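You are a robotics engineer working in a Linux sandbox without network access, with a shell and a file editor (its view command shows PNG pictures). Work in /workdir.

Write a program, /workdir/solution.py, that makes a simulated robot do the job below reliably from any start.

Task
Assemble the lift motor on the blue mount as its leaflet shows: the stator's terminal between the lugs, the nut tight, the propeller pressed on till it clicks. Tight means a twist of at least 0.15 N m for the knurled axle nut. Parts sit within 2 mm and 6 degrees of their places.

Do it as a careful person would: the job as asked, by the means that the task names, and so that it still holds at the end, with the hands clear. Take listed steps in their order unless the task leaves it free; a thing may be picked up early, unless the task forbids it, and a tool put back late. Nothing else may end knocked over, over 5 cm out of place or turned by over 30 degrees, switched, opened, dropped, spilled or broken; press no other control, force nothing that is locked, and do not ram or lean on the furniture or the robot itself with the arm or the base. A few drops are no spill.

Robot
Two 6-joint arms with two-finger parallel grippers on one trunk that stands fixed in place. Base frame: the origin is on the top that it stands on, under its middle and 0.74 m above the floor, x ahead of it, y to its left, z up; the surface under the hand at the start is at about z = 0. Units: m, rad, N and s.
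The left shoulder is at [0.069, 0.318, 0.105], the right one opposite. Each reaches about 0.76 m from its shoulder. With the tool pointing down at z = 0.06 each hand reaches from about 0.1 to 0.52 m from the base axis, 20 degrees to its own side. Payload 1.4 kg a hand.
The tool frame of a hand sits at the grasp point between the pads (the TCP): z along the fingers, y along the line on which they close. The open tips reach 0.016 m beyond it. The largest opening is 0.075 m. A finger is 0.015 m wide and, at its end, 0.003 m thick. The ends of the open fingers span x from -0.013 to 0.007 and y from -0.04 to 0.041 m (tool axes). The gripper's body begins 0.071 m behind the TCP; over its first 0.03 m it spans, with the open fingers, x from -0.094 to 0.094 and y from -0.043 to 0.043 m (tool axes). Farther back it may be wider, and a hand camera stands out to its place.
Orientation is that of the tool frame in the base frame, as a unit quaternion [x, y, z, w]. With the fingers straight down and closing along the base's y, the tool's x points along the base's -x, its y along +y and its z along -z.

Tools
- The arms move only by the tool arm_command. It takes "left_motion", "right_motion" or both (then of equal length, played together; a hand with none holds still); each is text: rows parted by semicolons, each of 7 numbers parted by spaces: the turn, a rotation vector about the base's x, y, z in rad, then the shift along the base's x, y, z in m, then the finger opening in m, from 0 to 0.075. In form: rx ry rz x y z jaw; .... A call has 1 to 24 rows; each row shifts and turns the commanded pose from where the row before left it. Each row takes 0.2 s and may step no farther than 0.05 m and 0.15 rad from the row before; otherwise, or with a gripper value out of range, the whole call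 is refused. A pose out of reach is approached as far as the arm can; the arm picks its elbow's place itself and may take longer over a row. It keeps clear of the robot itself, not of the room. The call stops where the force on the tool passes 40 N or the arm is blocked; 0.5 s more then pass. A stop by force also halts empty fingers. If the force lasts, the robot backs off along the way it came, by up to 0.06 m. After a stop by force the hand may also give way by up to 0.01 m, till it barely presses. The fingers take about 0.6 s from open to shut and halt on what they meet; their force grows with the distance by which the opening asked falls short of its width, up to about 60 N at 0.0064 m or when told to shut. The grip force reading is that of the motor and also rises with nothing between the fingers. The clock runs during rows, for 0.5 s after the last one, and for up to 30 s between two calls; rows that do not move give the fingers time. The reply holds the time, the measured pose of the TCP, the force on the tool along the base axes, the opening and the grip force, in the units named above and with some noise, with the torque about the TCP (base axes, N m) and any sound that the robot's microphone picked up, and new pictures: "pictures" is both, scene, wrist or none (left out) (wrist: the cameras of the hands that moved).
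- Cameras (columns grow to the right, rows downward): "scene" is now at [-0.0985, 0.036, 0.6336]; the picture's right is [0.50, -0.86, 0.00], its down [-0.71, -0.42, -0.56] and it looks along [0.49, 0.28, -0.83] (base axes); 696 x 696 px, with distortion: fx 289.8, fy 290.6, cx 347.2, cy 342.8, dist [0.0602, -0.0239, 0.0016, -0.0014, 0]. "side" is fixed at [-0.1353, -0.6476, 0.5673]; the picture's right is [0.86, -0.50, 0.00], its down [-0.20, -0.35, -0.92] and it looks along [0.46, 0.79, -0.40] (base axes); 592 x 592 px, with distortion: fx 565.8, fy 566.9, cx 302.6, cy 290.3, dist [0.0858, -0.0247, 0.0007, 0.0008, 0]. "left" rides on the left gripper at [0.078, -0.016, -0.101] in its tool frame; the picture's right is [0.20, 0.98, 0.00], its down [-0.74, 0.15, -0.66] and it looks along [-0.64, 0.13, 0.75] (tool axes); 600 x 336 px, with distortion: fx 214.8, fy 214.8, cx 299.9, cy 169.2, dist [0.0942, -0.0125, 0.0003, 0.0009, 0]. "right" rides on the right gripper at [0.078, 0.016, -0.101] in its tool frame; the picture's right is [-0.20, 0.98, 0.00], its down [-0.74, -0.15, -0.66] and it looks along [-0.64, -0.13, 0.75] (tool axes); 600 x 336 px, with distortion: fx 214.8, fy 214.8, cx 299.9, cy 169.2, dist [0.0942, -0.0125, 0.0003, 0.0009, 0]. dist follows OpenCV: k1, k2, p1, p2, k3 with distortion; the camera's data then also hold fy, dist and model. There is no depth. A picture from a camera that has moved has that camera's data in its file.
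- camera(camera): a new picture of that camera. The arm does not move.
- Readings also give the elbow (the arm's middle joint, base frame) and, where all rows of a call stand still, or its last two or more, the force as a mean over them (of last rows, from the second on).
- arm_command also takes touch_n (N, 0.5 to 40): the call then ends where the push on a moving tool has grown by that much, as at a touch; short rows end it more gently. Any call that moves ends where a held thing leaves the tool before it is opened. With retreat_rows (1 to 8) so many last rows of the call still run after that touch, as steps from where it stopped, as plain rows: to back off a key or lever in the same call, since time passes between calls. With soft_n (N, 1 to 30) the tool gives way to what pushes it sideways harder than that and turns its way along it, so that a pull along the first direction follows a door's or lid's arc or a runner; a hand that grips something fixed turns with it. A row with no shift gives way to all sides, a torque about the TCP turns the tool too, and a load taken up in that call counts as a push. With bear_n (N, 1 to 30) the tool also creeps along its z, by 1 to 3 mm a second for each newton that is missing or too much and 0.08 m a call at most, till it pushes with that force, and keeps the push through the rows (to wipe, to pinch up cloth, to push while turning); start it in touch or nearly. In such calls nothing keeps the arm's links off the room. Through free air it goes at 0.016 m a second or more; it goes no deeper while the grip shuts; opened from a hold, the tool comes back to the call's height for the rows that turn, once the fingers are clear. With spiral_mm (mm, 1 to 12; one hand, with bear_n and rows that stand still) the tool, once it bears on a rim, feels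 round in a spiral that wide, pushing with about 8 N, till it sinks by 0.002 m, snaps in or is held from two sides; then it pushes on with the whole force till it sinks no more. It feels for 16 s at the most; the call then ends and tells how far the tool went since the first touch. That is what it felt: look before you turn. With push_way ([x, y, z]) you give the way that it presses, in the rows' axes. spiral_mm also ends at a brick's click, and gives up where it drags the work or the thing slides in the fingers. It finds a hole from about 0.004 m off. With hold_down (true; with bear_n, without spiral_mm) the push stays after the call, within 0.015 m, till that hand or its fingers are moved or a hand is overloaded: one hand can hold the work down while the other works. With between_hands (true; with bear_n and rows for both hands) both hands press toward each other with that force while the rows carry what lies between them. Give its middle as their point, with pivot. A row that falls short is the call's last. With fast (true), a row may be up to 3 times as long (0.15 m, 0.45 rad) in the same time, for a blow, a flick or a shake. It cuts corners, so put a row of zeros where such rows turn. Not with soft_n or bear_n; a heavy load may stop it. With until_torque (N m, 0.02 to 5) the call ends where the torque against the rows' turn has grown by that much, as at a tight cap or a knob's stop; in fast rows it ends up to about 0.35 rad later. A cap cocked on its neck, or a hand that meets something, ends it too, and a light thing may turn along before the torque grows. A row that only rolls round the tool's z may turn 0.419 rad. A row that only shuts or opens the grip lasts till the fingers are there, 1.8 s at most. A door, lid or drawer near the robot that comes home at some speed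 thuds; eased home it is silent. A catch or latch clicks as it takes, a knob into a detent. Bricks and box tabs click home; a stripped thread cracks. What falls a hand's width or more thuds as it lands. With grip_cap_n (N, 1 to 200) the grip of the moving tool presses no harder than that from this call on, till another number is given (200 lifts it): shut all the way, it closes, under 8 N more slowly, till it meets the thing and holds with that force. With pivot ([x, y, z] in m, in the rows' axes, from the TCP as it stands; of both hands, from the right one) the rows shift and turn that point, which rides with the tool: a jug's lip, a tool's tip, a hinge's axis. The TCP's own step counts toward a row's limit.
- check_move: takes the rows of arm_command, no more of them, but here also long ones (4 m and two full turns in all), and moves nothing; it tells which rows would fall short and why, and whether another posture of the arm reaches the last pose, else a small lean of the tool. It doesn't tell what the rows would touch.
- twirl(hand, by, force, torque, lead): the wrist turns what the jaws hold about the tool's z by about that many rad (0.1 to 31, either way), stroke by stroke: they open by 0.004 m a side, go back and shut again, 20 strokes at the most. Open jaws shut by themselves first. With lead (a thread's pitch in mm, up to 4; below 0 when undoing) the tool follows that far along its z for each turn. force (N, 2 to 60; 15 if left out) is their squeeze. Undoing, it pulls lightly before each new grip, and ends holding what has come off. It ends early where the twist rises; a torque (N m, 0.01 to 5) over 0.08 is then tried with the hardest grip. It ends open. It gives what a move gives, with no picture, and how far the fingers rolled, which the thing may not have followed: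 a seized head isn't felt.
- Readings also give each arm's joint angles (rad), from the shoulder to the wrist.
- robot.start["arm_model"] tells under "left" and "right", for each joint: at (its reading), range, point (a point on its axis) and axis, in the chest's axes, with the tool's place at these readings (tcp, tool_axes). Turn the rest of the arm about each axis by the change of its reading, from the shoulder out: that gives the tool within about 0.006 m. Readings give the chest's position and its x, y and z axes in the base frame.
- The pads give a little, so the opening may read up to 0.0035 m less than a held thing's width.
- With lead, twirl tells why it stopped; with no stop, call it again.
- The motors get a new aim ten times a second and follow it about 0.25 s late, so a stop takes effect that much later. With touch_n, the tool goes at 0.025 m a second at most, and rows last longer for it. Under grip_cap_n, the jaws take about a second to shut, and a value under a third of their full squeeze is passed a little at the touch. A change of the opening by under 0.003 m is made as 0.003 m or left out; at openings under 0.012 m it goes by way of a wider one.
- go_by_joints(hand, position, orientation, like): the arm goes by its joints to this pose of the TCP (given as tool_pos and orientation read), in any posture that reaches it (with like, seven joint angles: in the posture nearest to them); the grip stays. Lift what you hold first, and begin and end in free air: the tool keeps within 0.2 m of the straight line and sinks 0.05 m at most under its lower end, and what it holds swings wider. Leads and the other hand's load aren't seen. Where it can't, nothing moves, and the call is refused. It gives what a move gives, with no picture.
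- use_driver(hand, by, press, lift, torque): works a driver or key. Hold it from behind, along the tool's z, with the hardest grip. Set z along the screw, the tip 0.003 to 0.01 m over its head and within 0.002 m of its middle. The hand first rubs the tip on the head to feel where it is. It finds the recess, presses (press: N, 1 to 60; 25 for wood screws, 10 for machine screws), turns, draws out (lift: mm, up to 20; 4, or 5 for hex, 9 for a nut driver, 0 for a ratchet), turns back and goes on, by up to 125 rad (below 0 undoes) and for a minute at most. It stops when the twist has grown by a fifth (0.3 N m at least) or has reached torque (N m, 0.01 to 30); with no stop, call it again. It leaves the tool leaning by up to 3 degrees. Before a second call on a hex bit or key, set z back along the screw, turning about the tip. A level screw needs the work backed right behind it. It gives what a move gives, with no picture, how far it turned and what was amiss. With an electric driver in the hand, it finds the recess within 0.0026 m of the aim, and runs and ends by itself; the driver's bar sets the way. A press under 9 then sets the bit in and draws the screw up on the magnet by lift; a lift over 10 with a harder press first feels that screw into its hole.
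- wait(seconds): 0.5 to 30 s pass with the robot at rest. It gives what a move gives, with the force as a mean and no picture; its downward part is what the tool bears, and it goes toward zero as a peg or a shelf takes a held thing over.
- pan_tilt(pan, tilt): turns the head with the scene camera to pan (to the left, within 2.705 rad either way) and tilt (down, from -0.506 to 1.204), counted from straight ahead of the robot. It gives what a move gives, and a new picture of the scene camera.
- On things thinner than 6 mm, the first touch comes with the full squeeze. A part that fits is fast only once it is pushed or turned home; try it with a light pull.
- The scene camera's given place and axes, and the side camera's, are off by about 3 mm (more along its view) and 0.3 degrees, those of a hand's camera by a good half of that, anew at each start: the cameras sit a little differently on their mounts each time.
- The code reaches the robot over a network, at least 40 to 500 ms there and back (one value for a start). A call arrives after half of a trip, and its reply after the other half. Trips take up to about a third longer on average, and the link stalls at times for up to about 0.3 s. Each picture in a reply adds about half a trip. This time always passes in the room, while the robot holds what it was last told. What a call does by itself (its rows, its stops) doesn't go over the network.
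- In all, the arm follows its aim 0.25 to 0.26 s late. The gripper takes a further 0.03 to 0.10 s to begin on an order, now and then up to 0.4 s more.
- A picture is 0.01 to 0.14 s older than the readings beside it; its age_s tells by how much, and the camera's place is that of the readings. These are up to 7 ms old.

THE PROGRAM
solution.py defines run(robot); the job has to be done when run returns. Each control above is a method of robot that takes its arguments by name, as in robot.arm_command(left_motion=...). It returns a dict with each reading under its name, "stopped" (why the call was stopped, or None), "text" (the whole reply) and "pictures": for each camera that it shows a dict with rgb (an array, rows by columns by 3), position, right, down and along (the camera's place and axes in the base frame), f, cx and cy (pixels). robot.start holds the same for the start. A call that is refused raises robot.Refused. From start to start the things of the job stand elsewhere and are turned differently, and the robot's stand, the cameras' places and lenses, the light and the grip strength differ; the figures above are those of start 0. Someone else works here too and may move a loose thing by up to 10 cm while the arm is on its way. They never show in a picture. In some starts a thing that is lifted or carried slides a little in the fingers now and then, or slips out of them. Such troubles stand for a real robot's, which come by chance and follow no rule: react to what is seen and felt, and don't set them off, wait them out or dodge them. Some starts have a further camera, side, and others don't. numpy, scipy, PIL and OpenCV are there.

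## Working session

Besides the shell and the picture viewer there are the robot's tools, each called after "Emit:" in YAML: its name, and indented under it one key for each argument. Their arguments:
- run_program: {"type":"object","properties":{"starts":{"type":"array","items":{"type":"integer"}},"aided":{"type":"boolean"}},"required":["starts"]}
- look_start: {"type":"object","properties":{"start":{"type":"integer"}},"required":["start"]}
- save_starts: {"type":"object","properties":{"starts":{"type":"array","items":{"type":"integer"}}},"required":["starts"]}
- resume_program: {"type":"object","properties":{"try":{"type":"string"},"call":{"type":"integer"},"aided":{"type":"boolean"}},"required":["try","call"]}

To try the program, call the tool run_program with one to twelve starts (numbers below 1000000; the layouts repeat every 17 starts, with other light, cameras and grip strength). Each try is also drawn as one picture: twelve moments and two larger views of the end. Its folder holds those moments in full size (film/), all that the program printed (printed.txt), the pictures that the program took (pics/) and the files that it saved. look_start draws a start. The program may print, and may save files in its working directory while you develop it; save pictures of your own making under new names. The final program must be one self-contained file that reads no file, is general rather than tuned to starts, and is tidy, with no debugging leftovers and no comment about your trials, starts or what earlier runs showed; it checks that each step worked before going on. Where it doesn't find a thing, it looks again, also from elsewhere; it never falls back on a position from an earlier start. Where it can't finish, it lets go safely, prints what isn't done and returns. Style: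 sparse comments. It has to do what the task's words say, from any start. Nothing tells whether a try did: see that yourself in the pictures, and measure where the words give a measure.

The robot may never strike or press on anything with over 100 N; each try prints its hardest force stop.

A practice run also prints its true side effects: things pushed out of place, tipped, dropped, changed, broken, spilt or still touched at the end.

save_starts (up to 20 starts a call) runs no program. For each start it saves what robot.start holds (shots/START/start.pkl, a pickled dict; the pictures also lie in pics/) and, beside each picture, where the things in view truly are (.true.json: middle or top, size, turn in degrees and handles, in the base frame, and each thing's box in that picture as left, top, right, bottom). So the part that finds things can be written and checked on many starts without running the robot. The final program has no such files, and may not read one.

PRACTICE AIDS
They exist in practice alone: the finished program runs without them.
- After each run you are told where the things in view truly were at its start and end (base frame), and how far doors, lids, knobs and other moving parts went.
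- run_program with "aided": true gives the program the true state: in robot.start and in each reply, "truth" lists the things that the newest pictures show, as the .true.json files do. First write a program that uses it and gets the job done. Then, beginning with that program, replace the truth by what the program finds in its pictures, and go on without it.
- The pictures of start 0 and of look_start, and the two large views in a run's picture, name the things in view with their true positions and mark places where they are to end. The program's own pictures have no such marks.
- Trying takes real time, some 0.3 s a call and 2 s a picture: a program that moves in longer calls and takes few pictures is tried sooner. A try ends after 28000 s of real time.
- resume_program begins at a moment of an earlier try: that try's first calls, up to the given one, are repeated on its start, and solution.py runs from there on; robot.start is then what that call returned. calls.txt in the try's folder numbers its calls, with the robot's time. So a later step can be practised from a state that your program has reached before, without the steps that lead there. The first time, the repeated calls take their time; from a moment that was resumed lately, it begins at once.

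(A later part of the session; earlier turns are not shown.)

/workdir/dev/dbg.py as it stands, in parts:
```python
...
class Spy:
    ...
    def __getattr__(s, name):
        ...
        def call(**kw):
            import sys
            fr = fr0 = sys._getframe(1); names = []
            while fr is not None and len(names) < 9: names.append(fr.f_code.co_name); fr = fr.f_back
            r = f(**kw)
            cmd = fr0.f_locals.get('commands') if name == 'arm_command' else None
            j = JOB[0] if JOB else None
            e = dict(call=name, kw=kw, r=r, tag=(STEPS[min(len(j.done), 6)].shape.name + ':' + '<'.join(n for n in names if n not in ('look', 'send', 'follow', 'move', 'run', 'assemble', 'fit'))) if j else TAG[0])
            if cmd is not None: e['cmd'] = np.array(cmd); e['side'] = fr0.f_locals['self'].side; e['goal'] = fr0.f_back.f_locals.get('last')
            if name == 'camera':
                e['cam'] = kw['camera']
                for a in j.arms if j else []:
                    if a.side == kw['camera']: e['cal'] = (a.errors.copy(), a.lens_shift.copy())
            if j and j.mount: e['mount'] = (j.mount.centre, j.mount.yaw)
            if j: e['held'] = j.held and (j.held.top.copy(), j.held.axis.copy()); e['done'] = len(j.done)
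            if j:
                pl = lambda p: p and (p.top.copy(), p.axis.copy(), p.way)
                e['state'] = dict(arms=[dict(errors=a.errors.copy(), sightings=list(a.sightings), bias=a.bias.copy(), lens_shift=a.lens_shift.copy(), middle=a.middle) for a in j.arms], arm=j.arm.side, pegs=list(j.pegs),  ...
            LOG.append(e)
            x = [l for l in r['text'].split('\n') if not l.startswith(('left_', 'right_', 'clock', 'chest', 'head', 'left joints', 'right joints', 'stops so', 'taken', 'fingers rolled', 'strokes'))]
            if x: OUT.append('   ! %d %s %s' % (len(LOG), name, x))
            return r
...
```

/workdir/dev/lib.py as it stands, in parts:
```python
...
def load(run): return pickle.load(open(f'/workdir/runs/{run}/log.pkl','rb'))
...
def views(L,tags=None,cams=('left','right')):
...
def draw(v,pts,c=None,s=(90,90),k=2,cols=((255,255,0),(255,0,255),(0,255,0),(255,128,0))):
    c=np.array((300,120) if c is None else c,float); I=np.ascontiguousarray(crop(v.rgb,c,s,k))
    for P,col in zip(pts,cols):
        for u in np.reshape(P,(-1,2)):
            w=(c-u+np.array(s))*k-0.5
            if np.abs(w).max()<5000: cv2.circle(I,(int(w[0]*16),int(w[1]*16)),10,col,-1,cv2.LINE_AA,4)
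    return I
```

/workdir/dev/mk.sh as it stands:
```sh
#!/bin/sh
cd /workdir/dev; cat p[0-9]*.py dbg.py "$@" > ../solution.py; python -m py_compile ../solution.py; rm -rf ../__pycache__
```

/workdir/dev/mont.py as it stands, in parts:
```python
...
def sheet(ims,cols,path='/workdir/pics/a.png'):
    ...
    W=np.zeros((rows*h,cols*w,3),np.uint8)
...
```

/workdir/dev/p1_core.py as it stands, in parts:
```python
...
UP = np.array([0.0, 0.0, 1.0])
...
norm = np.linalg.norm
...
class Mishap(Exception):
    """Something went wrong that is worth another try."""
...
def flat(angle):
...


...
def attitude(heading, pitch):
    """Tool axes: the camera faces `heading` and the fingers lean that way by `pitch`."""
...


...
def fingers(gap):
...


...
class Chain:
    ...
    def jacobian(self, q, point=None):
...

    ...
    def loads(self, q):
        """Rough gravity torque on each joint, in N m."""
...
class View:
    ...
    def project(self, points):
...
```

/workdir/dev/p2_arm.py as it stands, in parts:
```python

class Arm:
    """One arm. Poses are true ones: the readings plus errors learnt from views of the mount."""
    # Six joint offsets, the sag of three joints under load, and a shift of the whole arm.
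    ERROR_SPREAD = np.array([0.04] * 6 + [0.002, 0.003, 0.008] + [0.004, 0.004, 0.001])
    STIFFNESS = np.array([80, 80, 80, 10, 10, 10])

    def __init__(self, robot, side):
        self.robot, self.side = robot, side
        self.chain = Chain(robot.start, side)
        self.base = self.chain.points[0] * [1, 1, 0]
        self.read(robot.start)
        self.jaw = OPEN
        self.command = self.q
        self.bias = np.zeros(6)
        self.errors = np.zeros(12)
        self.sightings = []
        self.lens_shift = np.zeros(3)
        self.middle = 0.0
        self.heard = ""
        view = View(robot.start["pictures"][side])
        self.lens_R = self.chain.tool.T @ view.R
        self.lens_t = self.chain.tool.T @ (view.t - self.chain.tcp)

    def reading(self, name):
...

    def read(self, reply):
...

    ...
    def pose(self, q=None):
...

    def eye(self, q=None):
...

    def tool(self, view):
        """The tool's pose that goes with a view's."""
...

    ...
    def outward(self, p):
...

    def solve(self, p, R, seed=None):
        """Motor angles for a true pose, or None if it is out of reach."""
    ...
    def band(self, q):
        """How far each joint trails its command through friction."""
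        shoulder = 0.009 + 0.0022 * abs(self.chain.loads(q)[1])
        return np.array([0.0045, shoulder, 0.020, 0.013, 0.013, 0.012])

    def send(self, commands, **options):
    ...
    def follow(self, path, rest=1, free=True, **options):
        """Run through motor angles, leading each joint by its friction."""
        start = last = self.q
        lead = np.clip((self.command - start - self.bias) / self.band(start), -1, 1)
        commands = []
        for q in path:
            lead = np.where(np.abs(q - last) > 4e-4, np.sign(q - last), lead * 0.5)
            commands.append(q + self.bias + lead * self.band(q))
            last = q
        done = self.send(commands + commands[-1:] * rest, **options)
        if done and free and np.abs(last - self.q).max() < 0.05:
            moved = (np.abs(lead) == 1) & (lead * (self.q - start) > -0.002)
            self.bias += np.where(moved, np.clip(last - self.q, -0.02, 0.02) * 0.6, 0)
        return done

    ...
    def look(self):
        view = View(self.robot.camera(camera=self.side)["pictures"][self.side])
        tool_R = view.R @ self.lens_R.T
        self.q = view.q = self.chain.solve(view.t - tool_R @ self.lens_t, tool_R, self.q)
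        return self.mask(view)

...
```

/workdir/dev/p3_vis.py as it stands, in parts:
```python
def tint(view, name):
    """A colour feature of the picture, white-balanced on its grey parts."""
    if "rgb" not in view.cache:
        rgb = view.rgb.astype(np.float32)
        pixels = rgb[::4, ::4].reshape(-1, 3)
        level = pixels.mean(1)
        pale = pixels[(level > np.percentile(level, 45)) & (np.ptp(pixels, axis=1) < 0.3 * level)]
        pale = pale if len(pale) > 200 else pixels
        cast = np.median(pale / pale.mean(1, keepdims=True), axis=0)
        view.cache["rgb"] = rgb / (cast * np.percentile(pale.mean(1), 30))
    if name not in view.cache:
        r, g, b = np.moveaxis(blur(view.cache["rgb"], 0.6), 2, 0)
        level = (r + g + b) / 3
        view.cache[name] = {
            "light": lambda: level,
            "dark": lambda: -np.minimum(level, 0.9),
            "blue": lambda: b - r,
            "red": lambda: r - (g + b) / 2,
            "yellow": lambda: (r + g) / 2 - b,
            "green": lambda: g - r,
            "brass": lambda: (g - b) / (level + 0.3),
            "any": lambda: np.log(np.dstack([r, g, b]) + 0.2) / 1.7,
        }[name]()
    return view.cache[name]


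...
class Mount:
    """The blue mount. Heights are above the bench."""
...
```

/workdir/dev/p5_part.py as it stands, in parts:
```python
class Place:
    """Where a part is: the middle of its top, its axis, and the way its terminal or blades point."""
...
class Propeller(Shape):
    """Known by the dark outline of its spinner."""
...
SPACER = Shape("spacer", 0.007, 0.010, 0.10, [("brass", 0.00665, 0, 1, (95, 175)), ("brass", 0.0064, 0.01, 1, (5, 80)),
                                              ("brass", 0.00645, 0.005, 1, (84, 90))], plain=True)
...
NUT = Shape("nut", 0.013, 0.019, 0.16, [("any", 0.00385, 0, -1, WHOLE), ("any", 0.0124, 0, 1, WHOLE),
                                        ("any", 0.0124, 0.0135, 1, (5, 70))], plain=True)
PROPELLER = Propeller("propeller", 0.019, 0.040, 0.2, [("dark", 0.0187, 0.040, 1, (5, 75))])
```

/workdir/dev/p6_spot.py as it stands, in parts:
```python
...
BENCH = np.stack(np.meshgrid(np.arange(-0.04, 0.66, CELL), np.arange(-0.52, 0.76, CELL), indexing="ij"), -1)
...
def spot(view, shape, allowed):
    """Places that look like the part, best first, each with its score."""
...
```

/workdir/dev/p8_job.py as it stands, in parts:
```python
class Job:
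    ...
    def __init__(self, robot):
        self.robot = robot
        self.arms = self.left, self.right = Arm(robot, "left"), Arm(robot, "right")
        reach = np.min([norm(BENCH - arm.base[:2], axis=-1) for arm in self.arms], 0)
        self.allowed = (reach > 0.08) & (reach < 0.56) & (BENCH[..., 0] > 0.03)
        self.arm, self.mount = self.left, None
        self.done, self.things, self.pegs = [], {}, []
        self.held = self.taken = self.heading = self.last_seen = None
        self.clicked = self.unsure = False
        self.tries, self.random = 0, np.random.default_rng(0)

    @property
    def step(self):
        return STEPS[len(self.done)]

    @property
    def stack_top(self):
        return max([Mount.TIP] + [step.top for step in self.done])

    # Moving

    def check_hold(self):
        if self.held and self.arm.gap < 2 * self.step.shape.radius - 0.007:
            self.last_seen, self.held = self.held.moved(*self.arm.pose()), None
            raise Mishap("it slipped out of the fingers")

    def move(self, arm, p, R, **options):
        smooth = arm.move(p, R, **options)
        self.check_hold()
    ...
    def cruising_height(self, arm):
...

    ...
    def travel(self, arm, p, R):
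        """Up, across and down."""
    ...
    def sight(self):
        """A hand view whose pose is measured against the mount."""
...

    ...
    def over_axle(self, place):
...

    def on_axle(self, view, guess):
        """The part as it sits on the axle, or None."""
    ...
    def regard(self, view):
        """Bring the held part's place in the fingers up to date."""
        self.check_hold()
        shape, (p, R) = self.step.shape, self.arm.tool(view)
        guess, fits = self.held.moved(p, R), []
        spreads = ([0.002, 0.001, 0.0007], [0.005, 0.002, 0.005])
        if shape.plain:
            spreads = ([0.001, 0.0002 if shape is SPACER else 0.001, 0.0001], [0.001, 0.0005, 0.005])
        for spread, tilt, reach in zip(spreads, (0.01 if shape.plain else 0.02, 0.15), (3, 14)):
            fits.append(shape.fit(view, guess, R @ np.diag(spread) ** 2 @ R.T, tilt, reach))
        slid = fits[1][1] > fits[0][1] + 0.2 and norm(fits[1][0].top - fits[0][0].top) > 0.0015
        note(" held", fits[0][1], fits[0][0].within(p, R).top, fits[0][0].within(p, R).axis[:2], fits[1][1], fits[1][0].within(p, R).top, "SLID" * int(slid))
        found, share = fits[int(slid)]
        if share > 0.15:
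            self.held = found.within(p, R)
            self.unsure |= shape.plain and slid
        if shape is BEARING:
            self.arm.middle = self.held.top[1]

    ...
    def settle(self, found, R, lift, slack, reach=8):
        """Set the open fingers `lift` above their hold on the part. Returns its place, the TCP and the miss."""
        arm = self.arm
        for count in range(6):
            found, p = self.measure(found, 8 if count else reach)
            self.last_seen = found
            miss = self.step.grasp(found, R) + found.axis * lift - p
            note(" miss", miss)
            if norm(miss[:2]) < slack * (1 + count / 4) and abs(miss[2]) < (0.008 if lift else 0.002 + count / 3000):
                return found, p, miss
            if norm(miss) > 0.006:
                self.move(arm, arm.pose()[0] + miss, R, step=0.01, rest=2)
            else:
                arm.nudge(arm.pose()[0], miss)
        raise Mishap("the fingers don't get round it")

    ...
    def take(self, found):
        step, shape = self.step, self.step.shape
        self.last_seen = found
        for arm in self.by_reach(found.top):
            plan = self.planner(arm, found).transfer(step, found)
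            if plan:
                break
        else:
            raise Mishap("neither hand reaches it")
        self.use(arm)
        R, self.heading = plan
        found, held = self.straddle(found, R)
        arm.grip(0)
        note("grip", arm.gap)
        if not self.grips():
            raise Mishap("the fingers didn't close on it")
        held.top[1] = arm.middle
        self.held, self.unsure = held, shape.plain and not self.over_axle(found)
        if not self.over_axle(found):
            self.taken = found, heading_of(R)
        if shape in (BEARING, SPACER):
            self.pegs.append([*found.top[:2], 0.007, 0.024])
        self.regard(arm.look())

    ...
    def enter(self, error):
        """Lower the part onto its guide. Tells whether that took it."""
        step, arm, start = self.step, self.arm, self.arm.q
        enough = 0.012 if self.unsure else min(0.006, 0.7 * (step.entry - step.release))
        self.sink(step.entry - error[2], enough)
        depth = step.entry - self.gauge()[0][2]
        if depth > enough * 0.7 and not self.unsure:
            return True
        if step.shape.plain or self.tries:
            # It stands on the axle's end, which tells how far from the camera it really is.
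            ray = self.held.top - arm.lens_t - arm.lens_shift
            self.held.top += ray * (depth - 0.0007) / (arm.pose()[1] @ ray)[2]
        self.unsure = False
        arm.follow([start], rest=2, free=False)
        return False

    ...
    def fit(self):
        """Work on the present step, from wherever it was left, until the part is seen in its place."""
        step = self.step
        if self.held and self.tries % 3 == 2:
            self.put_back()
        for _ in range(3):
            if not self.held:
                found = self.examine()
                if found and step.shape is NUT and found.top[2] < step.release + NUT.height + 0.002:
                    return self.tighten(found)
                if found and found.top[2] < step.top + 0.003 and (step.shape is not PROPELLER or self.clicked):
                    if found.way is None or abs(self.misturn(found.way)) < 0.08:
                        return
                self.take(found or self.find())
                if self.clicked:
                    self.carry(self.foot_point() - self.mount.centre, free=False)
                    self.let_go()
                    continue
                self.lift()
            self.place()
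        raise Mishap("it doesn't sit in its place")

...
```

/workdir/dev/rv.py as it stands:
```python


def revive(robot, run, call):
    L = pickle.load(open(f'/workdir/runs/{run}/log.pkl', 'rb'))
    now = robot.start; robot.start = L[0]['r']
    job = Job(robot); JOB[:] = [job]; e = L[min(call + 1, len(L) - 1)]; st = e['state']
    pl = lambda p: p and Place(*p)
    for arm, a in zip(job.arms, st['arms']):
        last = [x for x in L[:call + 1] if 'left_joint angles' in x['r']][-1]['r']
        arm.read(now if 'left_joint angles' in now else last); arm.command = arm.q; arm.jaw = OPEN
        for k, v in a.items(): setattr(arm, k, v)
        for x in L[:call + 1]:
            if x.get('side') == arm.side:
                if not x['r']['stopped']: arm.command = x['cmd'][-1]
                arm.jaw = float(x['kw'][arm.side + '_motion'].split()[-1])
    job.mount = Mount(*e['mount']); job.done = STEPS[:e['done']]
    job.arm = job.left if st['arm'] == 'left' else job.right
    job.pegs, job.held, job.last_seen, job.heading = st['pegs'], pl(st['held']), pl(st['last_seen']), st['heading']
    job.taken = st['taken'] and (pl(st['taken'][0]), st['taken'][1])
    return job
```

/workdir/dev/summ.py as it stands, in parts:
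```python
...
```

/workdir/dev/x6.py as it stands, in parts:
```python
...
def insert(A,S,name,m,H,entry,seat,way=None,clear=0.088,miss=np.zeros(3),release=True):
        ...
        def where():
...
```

```bash
cd /workdir/dev && python - <<'E'
import re
def sub(f,a,b,n=1):
    s=open(f).read(); assert s.count(a)==n,(f,a,s.count(a)); open(f,'w').write(s.replace(a,b))
f='p2_arm.py'
if 'class Arm' not in open(f).read(): raise SystemExit
sub(f,'''    STIFFNESS = np.array([80, 80, 80, 10, 10, 10])
''','''    STIFFNESS = np.array([80, 80, 80, 10, 10, 10])
    # The offset of the commanded pose, each joint's bias, and the share by which its friction is off.
    DRIVE_SPREAD = np.repeat([0.002, 0.004, 0.003, 0.15], [3, 3, 6, 6])
    DRIVE_DRIFT = np.repeat([0.0002, 0, 0.0007, 0.003], [3, 3, 6, 6])
    SCATTER = np.array([0.004, 0.006, 0.007, 0.005, 0.004, 0.008])
''')
sub(f,'''        self.bias = np.zeros(6)
''','''        self.bias, self.friction = np.zeros(6), np.ones(6)
        self.doubt = np.diag(self.DRIVE_SPREAD ** 2)
''')
sub(f,'''        self.lens_t = self.chain.tool.T @ (view.t - self.chain.tcp)
''','''        self.lens_t = self.chain.tool.T @ (view.t - self.reading("tool_pos"))
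        self.lens_readings = [self.lens_t]
''')
sub(f,'''        shoulder = 0.009 + 0.0022 * abs(self.chain.loads(q)[1])
        return np.array([0.0045, shoulder, 0.020, 0.013, 0.013, 0.012])
''','''        shoulder = 0.004 + 0.0025 * abs(self.chain.loads(q)[1])
        return self.friction * [0.005, shoulder, 0.017, 0.012, 0.0098, 0.012]

    def adapt(self, lead, moved):
        """Kalman filter on where the joints that moved have come to rest."""
        to_joints, trail = np.linalg.inv(self.chain.jacobian(self.q)), lead * self.band(self.q)
        H = np.c_[to_joints, np.eye(6), np.diag(trail)][moved]
        gain = self.doubt @ H.T @ np.linalg.inv(H @ self.doubt @ H.T + np.diag(self.SCATTER[moved] ** 2))
        change = gain @ np.clip(self.command - self.q - self.bias - trail, -0.025, 0.025)[moved]
        self.doubt += np.diag(self.DRIVE_DRIFT ** 2) - gain @ H @ self.doubt
        self.command = self.command - to_joints @ change[:6]
        self.bias += change[6:12]
        self.friction *= 1 + change[12:]
''')
sub(f,'''                self.command = self.q
                return False
''','''                self.command = self.q
                self.doubt[:6] = self.doubt[:, :6] = 0
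                self.doubt[:6, :6] = np.diag(self.DRIVE_SPREAD[:6] ** 2)
                return False
''')
sub(f,'''        if done and free and np.abs(last - self.q).max() < 0.05:
            moved = (np.abs(lead) == 1) & (lead * (self.q - start) > -0.002)
            self.bias += np.where(moved, np.clip(last - self.q, -0.02, 0.02) * 0.6, 0)
''','''        if done and free and rest and np.abs(last - self.q).max() < 0.05:
            self.adapt(lead, (np.abs(lead) == 1) & (lead * (self.q - start) > -0.002))
''')
sub(f,'''        tool_R = view.R @ self.lens_R.T
        self.q = view.q = self.chain.solve(view.t - tool_R @ self.lens_t, tool_R, self.q)
''','''        p, R = self.chain.pose(self.q)
        self.lens_readings.append(R.T @ (view.t - p))
        R = view.R @ self.lens_R.T
        self.q = view.q = self.chain.solve(view.t - R @ np.median(self.lens_readings, axis=0), R, self.q)
''')
sub('p3_vis.py','''"dark": lambda: -np.minimum(level, 0.9),''','''"dark": lambda: -np.minimum(np.max([r, g, b], axis=0), 0.9),''')
sub('p5_part.py','Propeller("propeller", 0.019, 0.040, 0.2,','Propeller("propeller", 0.019, 0.040, 0.14,')
f='p8_job.py'
sub(f,'self.clicked = self.unsure = False','self.clicked = self.felt = False')
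sub(f,'''    # Moving
''','''    @property
    def unsure(self):
        """Whether only a touch can tell how deep the held part sits in the fingers."""
        return self.step.shape.plain and not self.felt

    # Moving
''')
sub(f,'''        spreads = ([0.002, 0.001, 0.0007], [0.005, 0.002, 0.005])
        if shape.plain:
            spreads = ([0.001, 0.0002 if shape is SPACER else 0.001, 0.0001], [0.001, 0.0005, 0.005])
''','''        spreads = ([0.002, 0.001, 0.0001 if self.felt else 0.0007], [0.005, 0.002, 0.005])
        if shape.plain:
            spreads = ([0.001, 0.0002 if shape is SPACER else 0.001, 0.0001], [0.001, 0.0005, 0.005])
''')
sub(f,'self.unsure |= shape.plain and slid','self.felt &= not slid')
sub(f,'self.held, self.unsure = held, shape.plain and not self.over_axle(found)','self.held, self.felt = held, self.over_axle(found)')
sub(f,'''        if step.shape.plain or self.tries:
''','''        if step.entry == Mount.TIP or self.tries:
''')
sub(f,'''        self.unsure = False
        arm.follow([start]''','''            self.felt = True
        arm.follow([start]''')
sub(f,'''        arm = self.arm
        for roll in (0, 0.8, -0.8):
            if roll or norm((arm.pose()[0] - self.mount.centre)[:2]) > 0.02:
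                heading = arm.outward(self.mount.centre) + roll
                self.travel(arm, self.mount.centre + UP * max(self.cruising_height(arm), step.top + 0.04),
                            attitude(heading, 0.1))
            found = self.on_axle(self.sight(), Place(UP * step.top, UP, seen.way))
            if found:
                return found
        return None
''','''        arm, sighted = self.arm, False
        above = self.mount.centre + UP * max(self.cruising_height(arm), step.top + 0.04)
        for count, roll in enumerate((0, 0, 0.8, -0.8)):
            if count or norm((arm.pose()[0] - above)[:2]) > 0.02:
                heading = arm.outward(above) + roll
                self.travel(arm, above - flat(arm.outward(above)) * 0.01 * count, attitude(heading, 0.1))
            with suppress(Mishap):
                found, sighted = self.on_axle(self.sight(), Place(UP * step.top, UP, seen.way)), True
                if found:
                    return found
        if not sighted:
            raise Mishap("the mount isn't in sight")
        return None
''')
sub('dbg.py','bias=a.bias.copy(),','bias=a.bias.copy(), friction=a.friction.copy(), lens_readings=list(a.lens_readings[-15:]),')
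sub('dbg.py','heading=j.heading,','heading=j.heading, felt=j.felt,')
sub('rv.py',"    job.taken =","    job.felt = st.get('felt', False)\n    job.taken =")
E
grep -n "unsure\|felt" p8_job.py; grep -n "nut\|NUT" ../runs/017_start7/notes.txt | head; sed -n '/^184 == nut/,/grip/p' ../runs/017_start7/notes.txt | cut -c1-150; sed -n '/^373 == prop/,$p' ../runs/017_start5/notes.txt | cut -c1-150 | grep -v held | tail -32
```

```text
14:        self.clicked = self.felt = False
26:    def unsure(self):
28:        return self.step.shape.plain and not self.felt
279:        spreads = ([0.002, 0.001, 0.0001 if self.felt else 0.0007], [0.005, 0.002, 0.005])
289:            self.felt &= not slid
342:        self.held, self.felt = held, self.over_axle(found)
422:        enough = 0.012 if self.unsure else min(0.006, 0.7 * (step.entry - step.release))
425:        if depth > enough * 0.7 and not self.unsure:
431:            self.felt = True
441:            if self.unsure:
448:            if not self.unsure and self.enter(error):
163:184 == nut 0
169:194 == nut 1
184 == nut 0
187 inspect 0.668 0.471 [374.4 52.7 27.8] None T(375 52 z8-27 t0 y105.0)
191 tri 3 [371.3 52.6 32.7]
191 plan left 0.311 0.030 -0.800 0.000
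194 measure 0.100 [371.5 54.4 32.7] [-0.0 -0.0] None T(346 129 z8-27 t0 y87.0)
194 MISHAP it isn't where it was
194 == nut 1
199 inspect 0.484 0.371 [343.3 131.2 28.7] None T(346 129 z8-27 t0 y87.0)
203 tri 3 [342.0 130.5 32.8]
203 plan left 0.342 0.030 -0.200 0.000
206 measure 0.557 [342.2 130.1 32.8] [0.6 0.0] None T(346 129 z8-27 t0 y87.0)
206  miss [2.4 -0.9 3.5]
208 measure 0.429 [342.4 130.4 32.7] [1.2 -0.4] None T(346 129 z8-27 t0 y87.0)
208  miss [-0.8 0.7 0.9]
209 grip 0.025
381  miss [4.1 0.8 4.5]
383 measure 0.793 [267.2 400.4 42.1] [1.6 2.0] [-842.1 539.4 0.3] T(269 403 z0-40 t0 y-119.0)
383  miss [-1.6 0.4 -4.4]
385 measure 0.647 [266.7 401.4 43.5] [2.1 2.2] [-845.9 533.3 0.5] T(269 403 z0-40 t0 y-119.0)
385  miss [0.8 0.3 3.8]
387 measure 0.676 [266.6 400.8 43.9] [2.7 3.1] [-840.5 541.8 0.6] T(269 403 z0-40 t0 y-119.0)
387  miss [0.4 0.0 -0.4]
388 grip 0.037
393  foot 65 [-1.8 1.2 92.8] [2.3 -4.3] T(266 302 z89-132 t1 y-88.0)
395  foot 65 [-1.4 0.2 82.9] [-0.5 5.5] T(267 301 z80-122 t1 y-90.0)
397  foot 65 [-0.1 -1.2 82.8] [-6.2 10.6] T(268 300 z80-122 t0 y-90.0)
399  foot 64 [1.5 0.9 82.8] [-11.5 -2.2] T(269 302 z80-121 t0 y-90.0)
401  foot 66 [-0.7 -0.1 83.0] [-3.3 4.6] T(267 301 z80-122 t0 y-90.0)
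403  foot 66 [0.1 0.6 83.0] [-5.2 3.7] T(268 301 z80-122 t0 y-90.0)
404  enter [-0.5 -1.0 -3.7] [-2.0 0.3 -0.9]
405  enter [-1.5 -1.6 -7.2] [-1.9 0.6 -0.8]
406  foot 70 [-1.6 -0.1 71.3] [51.8 6.5] T(268 300 z60-118 t4 y-90.0)
407  lower [0.1 -0.4 63.0] [3.7 0.9 0.9]
   ! 408 arm_command ['heard: snap']
408  press [-0.6 -1.5 61.3] [-0.6 0.5 15.7] snap
412 axle 0.161 [0.0 -0.0 99.7] [-998.9 47.3 -1.0] T(266 300 z59-99 t0 y-91.0)
412 axle 0.214 [0.1 -0.1 102.5] [-998.8 48.1 -3.5] T(266 300 z59-99 t0 y-91.0)
412 axle 0.086 [0.1 -0.0 117.1] [-1000.0 -0.7 -1.7] T(266 300 z59-99 t0 y-91.0)
412 plan left 0.261 0.030 0.462 0.509
414 axle 0.172 [-0.0 0.0 99.8] [-998.8 48.0 0.2] T(266 300 z59-99 t0 y-91.0)
414 axle 0.117 [0.1 -0.1 110.3] [-999.8 19.9 -2.4] T(266 300 z59-99 t0 y-91.0)
414 axle 0.081 [0.0 -0.0 120.4] [-998.2 -59.6 -0.7] T(266 300 z59-99 t0 y-91.0)
414 MISHAP it isn't on the axle
414 == propeller 1
416 axle 0.293 [-0.1 0.1 99.0] [-998.8 48.4 2.3] T(266 300 z59-99 t0 y-91.0)
416 axle 0.050 [0.0 -0.0 106.0] [-999.3 37.0 -0.7] T(266 300 z59-99 t0 y-91.0)
416 axle 0.016 [0.0 -0.0 117.3] [-999.4 -35.3 -0.5] T(266 300 z59-99 t0 y-91.0)
```

```bash
cd /workdir/dev && python - <<'E'
def sub(f,a,b,n=1):
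    s=open(f).read(); assert s.count(a)==n,(f,a,s.count(a)); open(f,'w').write(s.replace(a,b))
f='p8_job.py'
sub(f,'''                if found and found.top[2] < step.top + 0.003 and (step.shape is not PROPELLER or self.clicked):
''','''                if found and (self.clicked if step.shape is PROPELLER else found.top[2] < step.top + 0.003):
''')
E
cat > /tmp/n4.py <<'E'
import sys; sys.path.insert(0,'/workdir/dev')
from lib import *
ims=[]
for run in '017_start7 017_start5 017_start4 015_start1 015_start2 014_start0'.split():
    L=load(run); arms,V=views(L,['nut:inspect'])
    for v in V:
        T=[t for t in v.e['r'].get('truth',[]) if 'nut' in t['name']]
        if not T: continue
        c=np.array(T[0]['centre']); allowed=norm(BENCH-c[:2],axis=-1)<0.16
        S=spot(v,NUT,allowed)
        print(run,v.i,c,[(round(float(s),2),int(norm((p.top-c)[:2])*1e3)) for s,p in S])
        ims.append(draw(v,[],v.project(c),(40,40),3))
sheet(ims,4)
E
cat mont.py; python /tmp/n4.py
```

```text
import pickle,sys,numpy as np,cv2
def pics(run,tag=None):
    L=pickle.load(open(f'/workdir/runs/{run}/log.pkl','rb'))
    return [e for e in L if 'cam' in e and (tag is None or e['tag'] in tag)]
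def im(e): return e['r']['pictures'][e['cam']]
def sheet(ims,cols,path='/workdir/pics/a.png'):
    h=max(i.shape[0] for i in ims); w=max(i.shape[1] for i in ims); rows=(len(ims)+cols-1)//cols
    W=np.zeros((rows*h,cols*w,3),np.uint8)
    for j,i in enumerate(ims): W[j//cols*h:j//cols*h+i.shape[0],j%cols*w:j%cols*w+i.shape[1]]=i
    cv2.imwrite(path,W[...,::-1])
def crop(rgb,c=(300,150),s=(100,100),k=2):
    a=cv2.getRectSubPix(np.ascontiguousarray(rgb),(2*s[0],2*s[1]),(float(c[0]),float(c[1])))
    return cv2.resize(a[::-1,::-1],None,fx=k,fy=k,interpolation=cv2.INTER_CUBIC)
017_start7 187 [0.375 0.052 0.018] [(0.67, 1)]
017_start7 199 [0.346 0.129 0.018] [(0.48, 2)]
017_start5 179 [0.301 0.056 0.018] [(0.71, 2)]
017_start4 297 [ 0.42  -0.164  0.018] [(0.8, 7)]
015_start1 218 [ 0.363 -0.202  0.018] [(0.74, 9)]
015_start2 174 [0.351 0.089 0.018] [(0.66, 5)]
014_start0 177 [0.397 0.115 0.018] [(0.68, 4)]
```

View /workdir/pics/a.png

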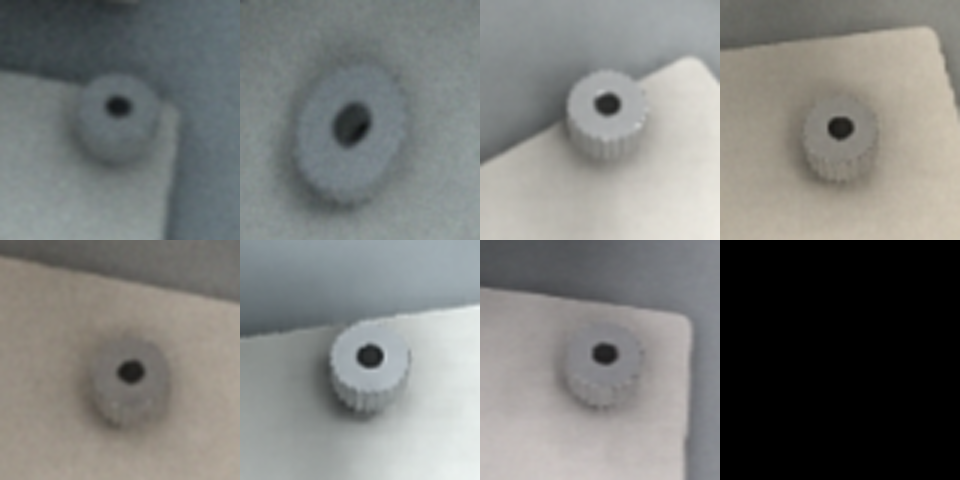

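```bash
cd /workdir && dev/mk.sh
```

```text
(no output)
```

Emit:
run_program:
  starts: [20,23,26,27,29,30]
  aided: true

```text
start 20: the program ran to its end; ended at 783 s after 432 calls; force stops 0; side effects: none; picture: runs/019_start20/film.png
truly, at the start (base frame, m): ball bearing middle [0.307, -0.085, 0.022], turned 93.0 degrees; ball bearing middle [0.367, -0.083, 0.022], turned 93.0 degrees; brass bearing spacer middle [0.31, -0.14, 0.023], turned 93.0 degrees; copper-wound stator middle [0.388, -0.159, 0.019], turned -87.0 degrees; rotor bell middle [0.194, -0.111, 0.014], turned -178.0 degrees; knurled axle nut middle [0.486, -0.167, 0.018], turned 93.0 degrees; spinner propeller middle [0.241, 0.139, 0.02], turned -66.0 degrees; red motor arm middle [0.374, -0.37, 0.039], turned 90.0 degrees; white motor arm middle [0.43, -0.37, 0.039], turned 90.0 degrees; white motor arm middle [0.318, -0.37, 0.039], turned 90.0 degrees; arm board middle [0.397, -0.37, 0.009], turned -90.0 degrees; top plate middle [0.512, -0.37, 0.023], turned 0.0 degrees; red motor arm middle [0.262, -0.37, 0.039], turned 90.0 degrees; motor parts board middle [0.399, -0.126, 0.012], turned -87.0 degrees; lift motor leaflet middle [0.64, 0.013, 0.133], turned -91.0 degrees; quadcopter hub plate middle [0.375, -0.67, 0.024], turned -90.0 degrees
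truly, at the end (base frame, m): ball bearing middle [0.367, 0.05, 0.038], turned 94.0 degrees; ball bearing middle [0.367, 0.05, 0.055], turned 112.0 degrees; brass bearing spacer middle [0.367, 0.05, 0.047], turned 116.0 degrees; copper-wound stator middle [0.359, 0.05, 0.041], turned -90.0 degrees; rotor bell middle [0.367, 0.05, 0.051], turned 176.0 degrees; knurled axle nut middle [0.367, 0.05, 0.069], turned 73.0 degrees; spinner propeller middle [0.367, 0.05, 0.079], turned -93.0 degrees; white motor arm middle [0.318, -0.37, 0.039], turned 90.0 degrees; red motor arm middle [0.262, -0.37, 0.039], turned 90.0 degrees; red motor arm middle [0.374, -0.37, 0.039], turned 90.0 degrees; arm board middle [0.397, -0.37, 0.009], turned -90.0 degrees; white motor arm middle [0.43, -0.37, 0.039], turned 90.0 degrees; top plate middle [0.512, -0.37, 0.023], turned 0.0 degrees; quadcopter hub plate middle [0.375, -0.67, 0.024], turned -90.0 degrees; motor parts board middle [0.4, -0.127, 0.012], turned -87.0 degrees; red signal plug middle [-0.088, 0.311, 0.007], turned 0.0 degrees
The lift motor is assembled.
calls 430 clock [775.3] []

start 23: the program ran to its end; ended at 651 s after 406 calls; force stops 0; side effects: none; picture: runs/019_start23/film.png
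truly, at the start (base frame, m): ball bearing middle [0.307, -0.091, 0.022], turned 84.0 degrees; ball bearing middle [0.367, -0.098, 0.022], turned 84.0 degrees; brass bearing spacer middle [0.302, -0.146, 0.023], turned 84.0 degrees; copper-wound stator middle [0.376, -0.176, 0.019], turned -96.0 degrees; rotor bell middle [0.263, -0.204, 0.02], turned 118.0 degrees; knurled axle nut middle [0.472, -0.199, 0.018], turned 84.0 degrees; spinner propeller middle [0.337, 0.224, 0.02], turned -55.0 degrees; red motor arm middle [0.374, -0.37, 0.039], turned 90.0 degrees; white motor arm middle [0.43, -0.37, 0.039], turned 90.0 degrees; white motor arm middle [0.318, -0.37, 0.039], turned 90.0 degrees; arm board middle [0.397, -0.37, 0.009], turned -90.0 degrees; top plate middle [0.512, -0.37, 0.023], turned 0.0 degrees; red motor arm middle [0.262, -0.37, 0.039], turned 90.0 degrees; motor parts board middle [0.392, -0.146, 0.012], turned -96.0 degrees; lift motor leaflet middle [0.643, 0.025, 0.133], turned -89.0 degrees; quadcopter hub plate middle [0.375, -0.67, 0.024], turned -90.0 degrees
truly, at the end (base frame, m): ball bearing middle [0.367, 0.05, 0.055], turned 88.0 degrees; ball bearing middle [0.367, 0.05, 0.038], turned 90.0 degrees; brass bearing spacer middle [0.367, 0.05, 0.047], turned 90.0 degrees; copper-wound stator middle [0.359, 0.05, 0.041], turned -90.0 degrees; rotor bell middle [0.367, 0.051, 0.051], turned 148.0 degrees; knurled axle nut middle [0.367, 0.05, 0.069], turned 130.0 degrees; spinner propeller middle [0.367, 0.051, 0.079], turned -92.0 degrees; white motor arm middle [0.318, -0.37, 0.039], turned 90.0 degrees; red motor arm middle [0.262, -0.37, 0.039], turned 90.0 degrees; red motor arm middle [0.374, -0.37, 0.039], turned 90.0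 degrees; arm board middle [0.397, -0.37, 0.009], turned -90.0 degrees; white motor arm middle [0.43, -0.37, 0.039], turned 90.0 degrees; top plate middle [0.512, -0.37, 0.023], turned 0.0 degrees; motor parts board middle [0.392, -0.146, 0.012], turned -96.0 degrees; quadcopter hub plate middle [0.375, -0.67, 0.024], turned -90.0 degrees; red signal plug middle [-0.088, 0.311, 0.007], turned 0.0 degrees
The lift motor is assembled.
calls 405 clock [645.7] []

start 26: the program ran to its end; ended at 624 s after 378 calls; force stops 0; side effects: none; picture: runs/019_start26/film.png
truly, at the start (base frame, m): ball bearing middle [0.123, 0.118, 0.022], turned 98.0 degrees; ball bearing middle [0.183, 0.126, 0.022], turned 98.0 degrees; brass bearing spacer middle [0.13, 0.064, 0.023], turned 98.0 degrees; copper-wound stator middle [0.21, 0.052, 0.019], turned -82.0 degrees; rotor bell middle [0.14, -0.012, 0.02], turned -81.0 degrees; knurled axle nut middle [0.308, 0.052, 0.018], turned 98.0 degrees; spinner propeller middle [0.282, 0.323, 0.021], turned -74.0 degrees; lift motor leaflet middle [0.544, 0.234, 0.133], turned -90.0 degrees; top plate middle [0.412, -0.17, 0.023], turned 0.0 degrees; white motor arm middle [0.33, -0.17, 0.039], turned 90.0 degrees; arm board middle [0.297, -0.17, 0.009], turned -90.0 degrees; red motor arm middle [0.274, -0.17, 0.039], turned 90.0 degrees; quadcopter leaflet middle [0.546, -0.47, 0.133], turned -90.0 degrees; white motor arm middle [0.218, -0.17, 0.039], turned 90.0 degrees; quadcopter hub plate middle [0.275, -0.47, 0.024], turned -90.0 degrees; red motor arm middle [0.162, -0.17, 0.039], turned 90.0 degrees
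truly, at the end (base frame, m): ball bearing middle [0.267, 0.25, 0.055], turned 155.0 degrees; ball bearing middle [0.267, 0.25, 0.038], turned 143.0 degrees; brass bearing spacer middle [0.267, 0.25, 0.047], turned 145.0 degrees; copper-wound stator middle [0.259, 0.25, 0.041], turned -90.0 degrees; rotor bell middle [0.266, 0.25, 0.051], turned -22.0 degrees; knurled axle nut middle [0.267, 0.25, 0.069], turned 146.0 degrees; spinner propeller middle [0.266, 0.25, 0.079], turned -90.0 degrees; quadcopter hub plate middle [0.275, -0.47, 0.024], turned -90.0 degrees; quadcopter leaflet middle [0.546, -0.47, 0.133], turned -90.0 degrees; white motor arm middle [0.33, -0.17, 0.039], turned 90.0 degrees; arm board middle [0.297, -0.17, 0.009], turned -90.0 degrees; red motor arm middle [0.274, -0.17, 0.039], turned 90.0 degrees; white motor arm middle [0.218, -0.17, 0.039], turned 90.0 degrees; top plate middle [0.412, -0.17, 0.023], turned 0.0 degrees; red motor arm middle [0.162, -0.17, 0.039], turned 90.0 degrees; flight controller middle [0.362, -0.715, 0.016], turned -90.0 degrees
The lift motor is assembled.
calls 377 clock [620.7] []

start 27: the program ran to its end; ended at 650 s after 443 calls; force stops 0; side effects: none; picture: runs/019_start27/film.png
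truly, at the start (base frame, m): ball bearing middle [0.314, -0.105, 0.022], turned 91.0 degrees; ball bearing middle [0.374, -0.105, 0.022], turned 91.0 degrees; brass bearing spacer middle [0.314, -0.16, 0.023], turned 91.0 degrees; copper-wound stator middle [0.392, -0.182, 0.019], turned -89.0 degrees; rotor bell middle [0.101, -0.023, 0.014], turned 128.0 degrees; knurled axle nut middle [0.483, -0.158, 0.018], turned 80.0 degrees; spinner propeller middle [0.367, 0.176, 0.02], turned -15.0 degrees; red motor arm middle [0.374, -0.37, 0.039], turned 90.0 degrees; white motor arm middle [0.43, -0.37, 0.039], turned 90.0 degrees; white motor arm middle [0.318, -0.37, 0.039], turned 90.0 degrees; arm board middle [0.397, -0.37, 0.009], turned -90.0 degrees; top plate middle [0.512, -0.37, 0.023], turned 0.0 degrees; red motor arm middle [0.262, -0.37, 0.039], turned 90.0 degrees; motor parts board middle [0.404, -0.15, 0.012], turned -89.0 degrees; lift motor leaflet middle [0.646, 0.05, 0.133], turned -90.0 degrees; quadcopter hub plate middle [0.375, -0.67, 0.024], turned -90.0 degrees
truly, at the end (base frame, m): ball bearing middle [0.367, 0.05, 0.055], turned 97.0 degrees; ball bearing middle [0.367, 0.05, 0.038], turned 107.0 degrees; brass bearing spacer middle [0.367, 0.05, 0.047], turned 110.0 degrees; copper-wound stator middle [0.359, 0.05, 0.041], turned -90.0 degrees; rotor bell middle [0.367, 0.051, 0.051], turned 94.0 degrees; knurled axle nut middle [0.367, 0.05, 0.069], turned 56.0 degrees; spinner propeller middle [0.367, 0.051, 0.079], turned -93.0 degrees; white motor arm middle [0.318, -0.37, 0.039], turned 90.0 degrees; red motor arm middle [0.262, -0.37, 0.039], turned 90.0 degrees; red motor arm middle [0.374, -0.37, 0.039], turned 90.0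 degrees; arm board middle [0.397, -0.37, 0.009], turned -90.0 degrees; white motor arm middle [0.43, -0.37, 0.039], turned 90.0 degrees; top plate middle [0.512, -0.37, 0.023], turned 0.0 degrees; motor parts board middle [0.404, -0.15, 0.012], turned -90.0 degrees; quadcopter hub plate middle [0.375, -0.67, 0.024], turned -90.0 degrees; red signal plug middle [-0.088, 0.311, 0.007], turned 0.0 degrees
The lift motor is assembled.
calls 441 clock [644.3] []

start 29: the program ran to its end; ended at 526 s after 347 calls; force stops 0; side effects: none; picture: runs/019_start29/film.png
truly, at the start (base frame, m): ball bearing middle [0.202, -0.022, 0.022], turned 66.0 degrees; ball bearing middle [0.257, -0.046, 0.022], turned 66.0 degrees; brass bearing spacer middle [0.18, -0.072, 0.023], turned 66.0 degrees; copper-wound stator middle [0.27, -0.152, 0.019], turned -171.0 degrees; rotor bell middle [0.386, -0.065, 0.021], turned 3.0 degrees; knurled axle nut middle [0.352, -0.159, 0.018], turned -110.0 degrees; spinner propeller middle [0.372, 0.173, 0.02], turned 160.0 degrees; red motor arm middle [0.374, -0.37, 0.039], turned 90.0 degrees; white motor arm middle [0.43, -0.37, 0.039], turned 90.0 degrees; white motor arm middle [0.318, -0.37, 0.039], turned 90.0 degrees; arm board middle [0.397, -0.37, 0.009], turned -90.0 degrees; top plate middle [0.512, -0.37, 0.023], turned 0.0 degrees; red motor arm middle [0.262, -0.37, 0.039], turned 90.0 degrees; motor parts board middle [0.266, -0.099, 0.012], turned -114.0 degrees; lift motor leaflet middle [0.63, -0.032, 0.133], turned -87.0 degrees; quadcopter hub plate middle [0.375, -0.67, 0.024], turned -90.0 degrees
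truly, at the end (base frame, m): ball bearing middle [0.367, 0.05, 0.056], turned 56.0 degrees; ball bearing middle [0.367, 0.05, 0.039], turned 59.0 degrees; brass bearing spacer middle [0.367, 0.05, 0.047], turned 57.0 degrees; copper-wound stator middle [0.36, 0.049, 0.041], turned -90.0 degrees; rotor bell middle [0.409, -0.026, 0.014], turned -51.0 degrees; knurled axle nut middle [0.352, -0.16, 0.018], turned -110.0 degrees; spinner propeller middle [0.372, 0.173, 0.02], turned 160.0 degrees; white motor arm middle [0.318, -0.37, 0.039], turned 90.0 degrees; red motor arm middle [0.374, -0.37, 0.039], turned 90.0 degrees; red motor arm middle [0.262, -0.37, 0.039], turned 90.0 degrees; arm board middle [0.397, -0.37, 0.009], turned -90.0 degrees; white motor arm middle [0.43, -0.37, 0.039], turned 90.0 degrees; top plate middle [0.512, -0.37, 0.023], turned 0.0 degrees; quadcopter hub plate middle [0.375, -0.67, 0.024], turned -90.0 degrees; motor parts board middle [0.266, -0.099, 0.012], turned -114.0 degrees; red signal plug middle [-0.088, 0.311, 0.007], turned 0.0 degrees
Not done: bell, nut, propeller (bell: it isn't in sight).
calls 346 clock [521.0] ["   ! 177 arm_command ['stopped in row 1 (right hand): the held thing left the tool; the co", '177 MISHAP it slipped out of the fingers', "207 MISHAP it isn't in sight", "234 MISHAP it isn't in sight", "261 MISHAP it isn't in sight", "288 MISHAP it isn't in sight", "317 MISHAP it isn't in sight", "346 MISHAP it isn't in sight"]

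start 30: the program ran to its end; ended at 49 s after 32 calls; force stops 0; side effects: none; picture: runs/019_start30/film.png
truly, at the start (base frame, m): ball bearing middle [0.273, -0.097, 0.022], turned 72.0 degrees; ball bearing middle [0.33, -0.115, 0.022], turned 72.0 degrees; brass bearing spacer middle [0.256, -0.15, 0.023], turned 72.0 degrees; copper-wound stator middle [0.354, -0.213, 0.019], turned 151.0 degrees; rotor bell middle [0.101, -0.148, 0.014], turned 122.0 degrees; knurled axle nut middle [0.412, -0.236, 0.018], turned 72.0 degrees; spinner propeller middle [0.263, 0.176, 0.02], turned 82.0 degrees; white motor arm middle [0.38, -0.42, 0.039], turned 90.0 degrees; red motor arm middle [0.324, -0.42, 0.039], turned 90.0 degrees; top plate middle [0.462, -0.42, 0.023], turned 0.0 degrees; motor parts board middle [0.345, -0.167, 0.012], turned -108.0 degrees; arm board middle [0.347, -0.42, 0.009], turned -90.0 degrees; white motor arm middle [0.268, -0.42, 0.039], turned 90.0 degrees; red motor arm middle [0.212, -0.42, 0.039], turned 90.0 degrees; lift motor leaflet middle [0.596, 0.0, 0.133], turned -90.0 degrees; quadcopter hub plate middle [0.325, -0.72, 0.024], turned -90.0 degrees
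truly, at the end (base frame, m): ball bearing middle [0.273, -0.097, 0.022], turned 72.0 degrees; ball bearing middle [0.33, -0.115, 0.022], turned 72.0 degrees; brass bearing spacer middle [0.256, -0.15, 0.023], turned 72.0 degrees; copper-wound stator middle [0.354, -0.213, 0.019], turned 151.0 degrees; rotor bell middle [0.101, -0.148, 0.014], turned 122.0 degrees; knurled axle nut middle [0.412, -0.236, 0.018], turned 72.0 degrees; spinner propeller middle [0.263, 0.176, 0.02], turned 82.0 degrees; red motor arm middle [0.324, -0.42, 0.039], turned 90.0 degrees; white motor arm middle [0.268, -0.42, 0.039], turned 90.0 degrees; white motor arm middle [0.38, -0.42, 0.039], turned 90.0 degrees; arm board middle [0.347, -0.42, 0.009], turned -90.0 degrees; red motor arm middle [0.212, -0.42, 0.039], turned 90.0 degrees; top plate middle [0.462, -0.42, 0.023], turned 0.0 degrees; motor parts board middle [0.345, -0.167, 0.012], turned -108.0 degrees; quadcopter hub plate middle [0.325, -0.72, 0.024], turned -90.0 degrees; quadcopter leaflet middle [0.596, -0.72, 0.133], turned -90.0 degrees
Not done: bearing, spacer, bearing, stator, bell, nut, propeller (bearing: something held up the left arm).
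calls 31 clock [47.1] ["   ! 2 arm_command ['the left forearm leant on something, up to 11 N', 'stopped in row 11 ", "   ! 13 arm_command ['the left forearm leant on something, up to 29 N', 'stopped in row 23", '13 MISHAP something held up the left arm', "   ! 16 arm_command ['the left forearm leant on something, up to 34 N', 'hardest press of ", '16 MISHAP something held up the left arm', "   ! 17 arm_command ['the left forearm leant on something, up to 14 N', 'hardest press of ", "   ! 19 arm_command ['the left forearm leant on something, up to 35 N', 'hardest press of ", '19 MISHAP something held up the left arm', "   ! 20 arm_command ['the left forearm leant on something, up to 34 N', 'hardest press of ", "   ! 22 arm_command ['the left forearm leant on something, up to 39 N', 'hardest press of ", '22 MISHAP something held up the left arm', "   ! 23 arm_command ['the left forearm leant on something, up to 5 N', 'hardest press of b"]
```

```bash
cd /workdir && python dev/summ.py 019; sed -n '/== bell 0/,/== bell 2/p' runs/019_start29/notes.txt | cut -c1-330; head -12 runs/019_start30/notes.txt | cut -c1-400
```

```text
019_start20 bear@19 r.25 i1 m3 f5 e2 | spac@49 r.25 i1 m3 f9 e6 | bear@90 r.25 i1 m2 f6 e7 | stat@124 r.15 i1 m3 f7 e2 | bell@158 r.25 i1 m2 f5 e2 | nut@186 r.25 i1 m35 f14 e5 s19 | prop@393 l.15 i1 m2 f8 e2
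019_start23 bear@19 r.25 i1 m2 f3 e3 | spac@44 r.25 i1 m3 f6 e5 | bear@78 r.25 i1 m4 f5 e2 | stat@110 r.15 i1 m5 f4 e2 | bell@141 r.25 i1 m2 f6 e3 | nut@172 r.25 i1 m35 f8 e4 s19 | prop@371 l.03 i1 m3 f5 e3
019_start26 bear@10 l.03 i1 m2 f4 e2 | spac@36 l.03 i1 m3 f13 e9 | bear@87 l.03 i1 m2 f3 e2 | stat@111 l.03 i1 m2 f7 e2 | bell@141 l.03 i1 m2 f6 e2 | nut@170 l.03 i1 m26 f8 e5 s18 | prop@342 l.03 i1 m2 f7 e2
019_start27 bear@19 r.25 i1 m3 f7 e7 | spac@57 r.25 i1 m3 f8 e7 | bear@97 r.25 i1 m4 f10 e7 | stat@143 r.25 i1 m2 f6 e2 | bell@172 r.25 i1 m3 f6 e3 | nut@204 r.25 i1 m36 f6 e5 s19 | prop@406 l.03 i1 m3 f5 e2
019_start29 bear@19 r.25 i1 m3 f5 e1 | spac@48 r.25 i1 m3 f13 e9 | bear@99 r.25 i1 m2 f3 e2 | stat@123 r.15 i1 m2 f12 e1 | bell@162 r.25 i1 m3 f0 e0 !it slipped out of the fingers | bell#1@177  i7 m0 f0 e0 !it isn't in sight | bell#2@207  i4 m0 f0 e0 !it isn't in sight | bell#3@234  i5 m0 f0 e0 !it isn't in sight | bell#4@261  i4 m0 f0 e0 !it isn't in sight | bell#5@288  i7 m0 f0 e0 !it isn't in sight | bell#6@317  i6 m0 f0 e0 !it isn't in sight
019_start30 bear@11  i0 m0 f0 e0 !something held up the left arm | bear#1@13  i0 m0 f0 e0 !something held up the left arm | bear#2@16  i0 m0 f0 e0 !something held up the left arm | bear#3@19  i0 m0 f0 e0 !something held up the left arm | bear#4@22  i0 m0 f0 e0 !something held up the left arm | bear#5@25  i0 m0 f0 e0 !something held up the left arm | bear#6@28  i0 m0 f0 e0 !something held up the left arm
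162 == bell 0
165 inspect 0.912 0.958 [386.2 -62.9 27.3] None T(386 -65 z-3-45 t15 y3.0)
165 plan right 1.000 0.250 0.000 0.000
168 measure 0.885 [384.6 -61.3 30.2] [105.8 246.1] None T(386 -65 z-3-45 t15 y3.0)
168  miss [-1.2 2.4 5.2]
170 measure 0.875 [384.0 -61.0 32.7] [112.5 244.2] None T(386 -65 z-3-45 t15 y3.0)
170  miss [-1.8 -0.4 2.7]
172 measure 0.823 [383.6 -61.2 32.3] [107.5 242.5] None T(386 -65 z-3-45 t15 y3.0)
172  miss [0.0 0.1 0.8]
173 grip 0.056
174  held 0.798 [-2.2 -0.5 -1.3] [-250.4 3.1] 0.798 [-2.2 -0.4 -1.4] 
   ! 177 arm_command ['stopped in row 1 (right hand): the held thing left the tool; the commanded pose is now the measured one']
177 MISHAP it slipped out of the fingers
177 == bell 1
181 inspect 0.777 0.333 [402.4 -29.3 20.7] None T(409 -26 z0-28 t180 y-51.0)
203 inspect 0.712 0.177 [359.3 -418.2 22.8] None T(409 -26 z0-28 t180 y-51.0)
203 inspect 0.651 0.125 [362.0 -347.7 20.7] None T(409 -26 z0-28 t180 y-51.0)
205 inspect 0.763 0.344 [401.1 -27.6 22.4] None T(409 -26 z0-28 t180 y-51.0)
207 inspect 0.864 0.188 [366.4 -418.0 23.4] None T(409 -26 z0-28 t180 y-51.0)
207 inspect 0.729 0.156 [248.3 -419.2 21.6] None T(409 -26 z0-28 t180 y-51.0)
207 inspect 0.642 0.052 [246.8 -349.3 22.3] None T(409 -26 z0-28 t180 y-51.0)
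207 MISHAP it isn't in sight
207 == bell 2
1 mount 0.851 [314.0 -2.0 0.0] 0.000
   ! 2 arm_command ['the left forearm leant on something, up to 11 N', 'stopped in row 11 (left hand): the arm was blocked; the commanded pose is now the measured one']
11 cal left [152, 153, 140, 115] [28.8 -27.2 31.6 -26.7 47.2 -12.0 0.4 0.5 4.0 -1.0 -5.1 -0.2] [-0.5 -0.4 0.9]
11 == bearing 0
   ! 13 arm_command ['the left forearm leant on something, up to 29 N', 'stopped in row 23 (left hand): the arm was blocked (forearm on something outside); the commanded pose is now the measured one']
13 MISHAP something held up the left arm
13 == bearing 1
   ! 16 arm_command ['the left forearm leant on something, up to 34 N', 'hardest press of base, trunk or arm so far: 31 N', 'stopped in row 5 (left hand): the arm was blocked (forearm on something outside); the commanded pose is now the measured one']
16 MISHAP something held up the left arm
16 == bearing 2
   ! 17 arm_command ['the left forearm leant on something, up to 14 N', 'hardest press of base, trunk or arm so far: 31 N']
   ! 19 arm_command ['the left forearm leant on something, up to 35 N', 'hardest press of base, trunk or arm so far: 35 N']
```

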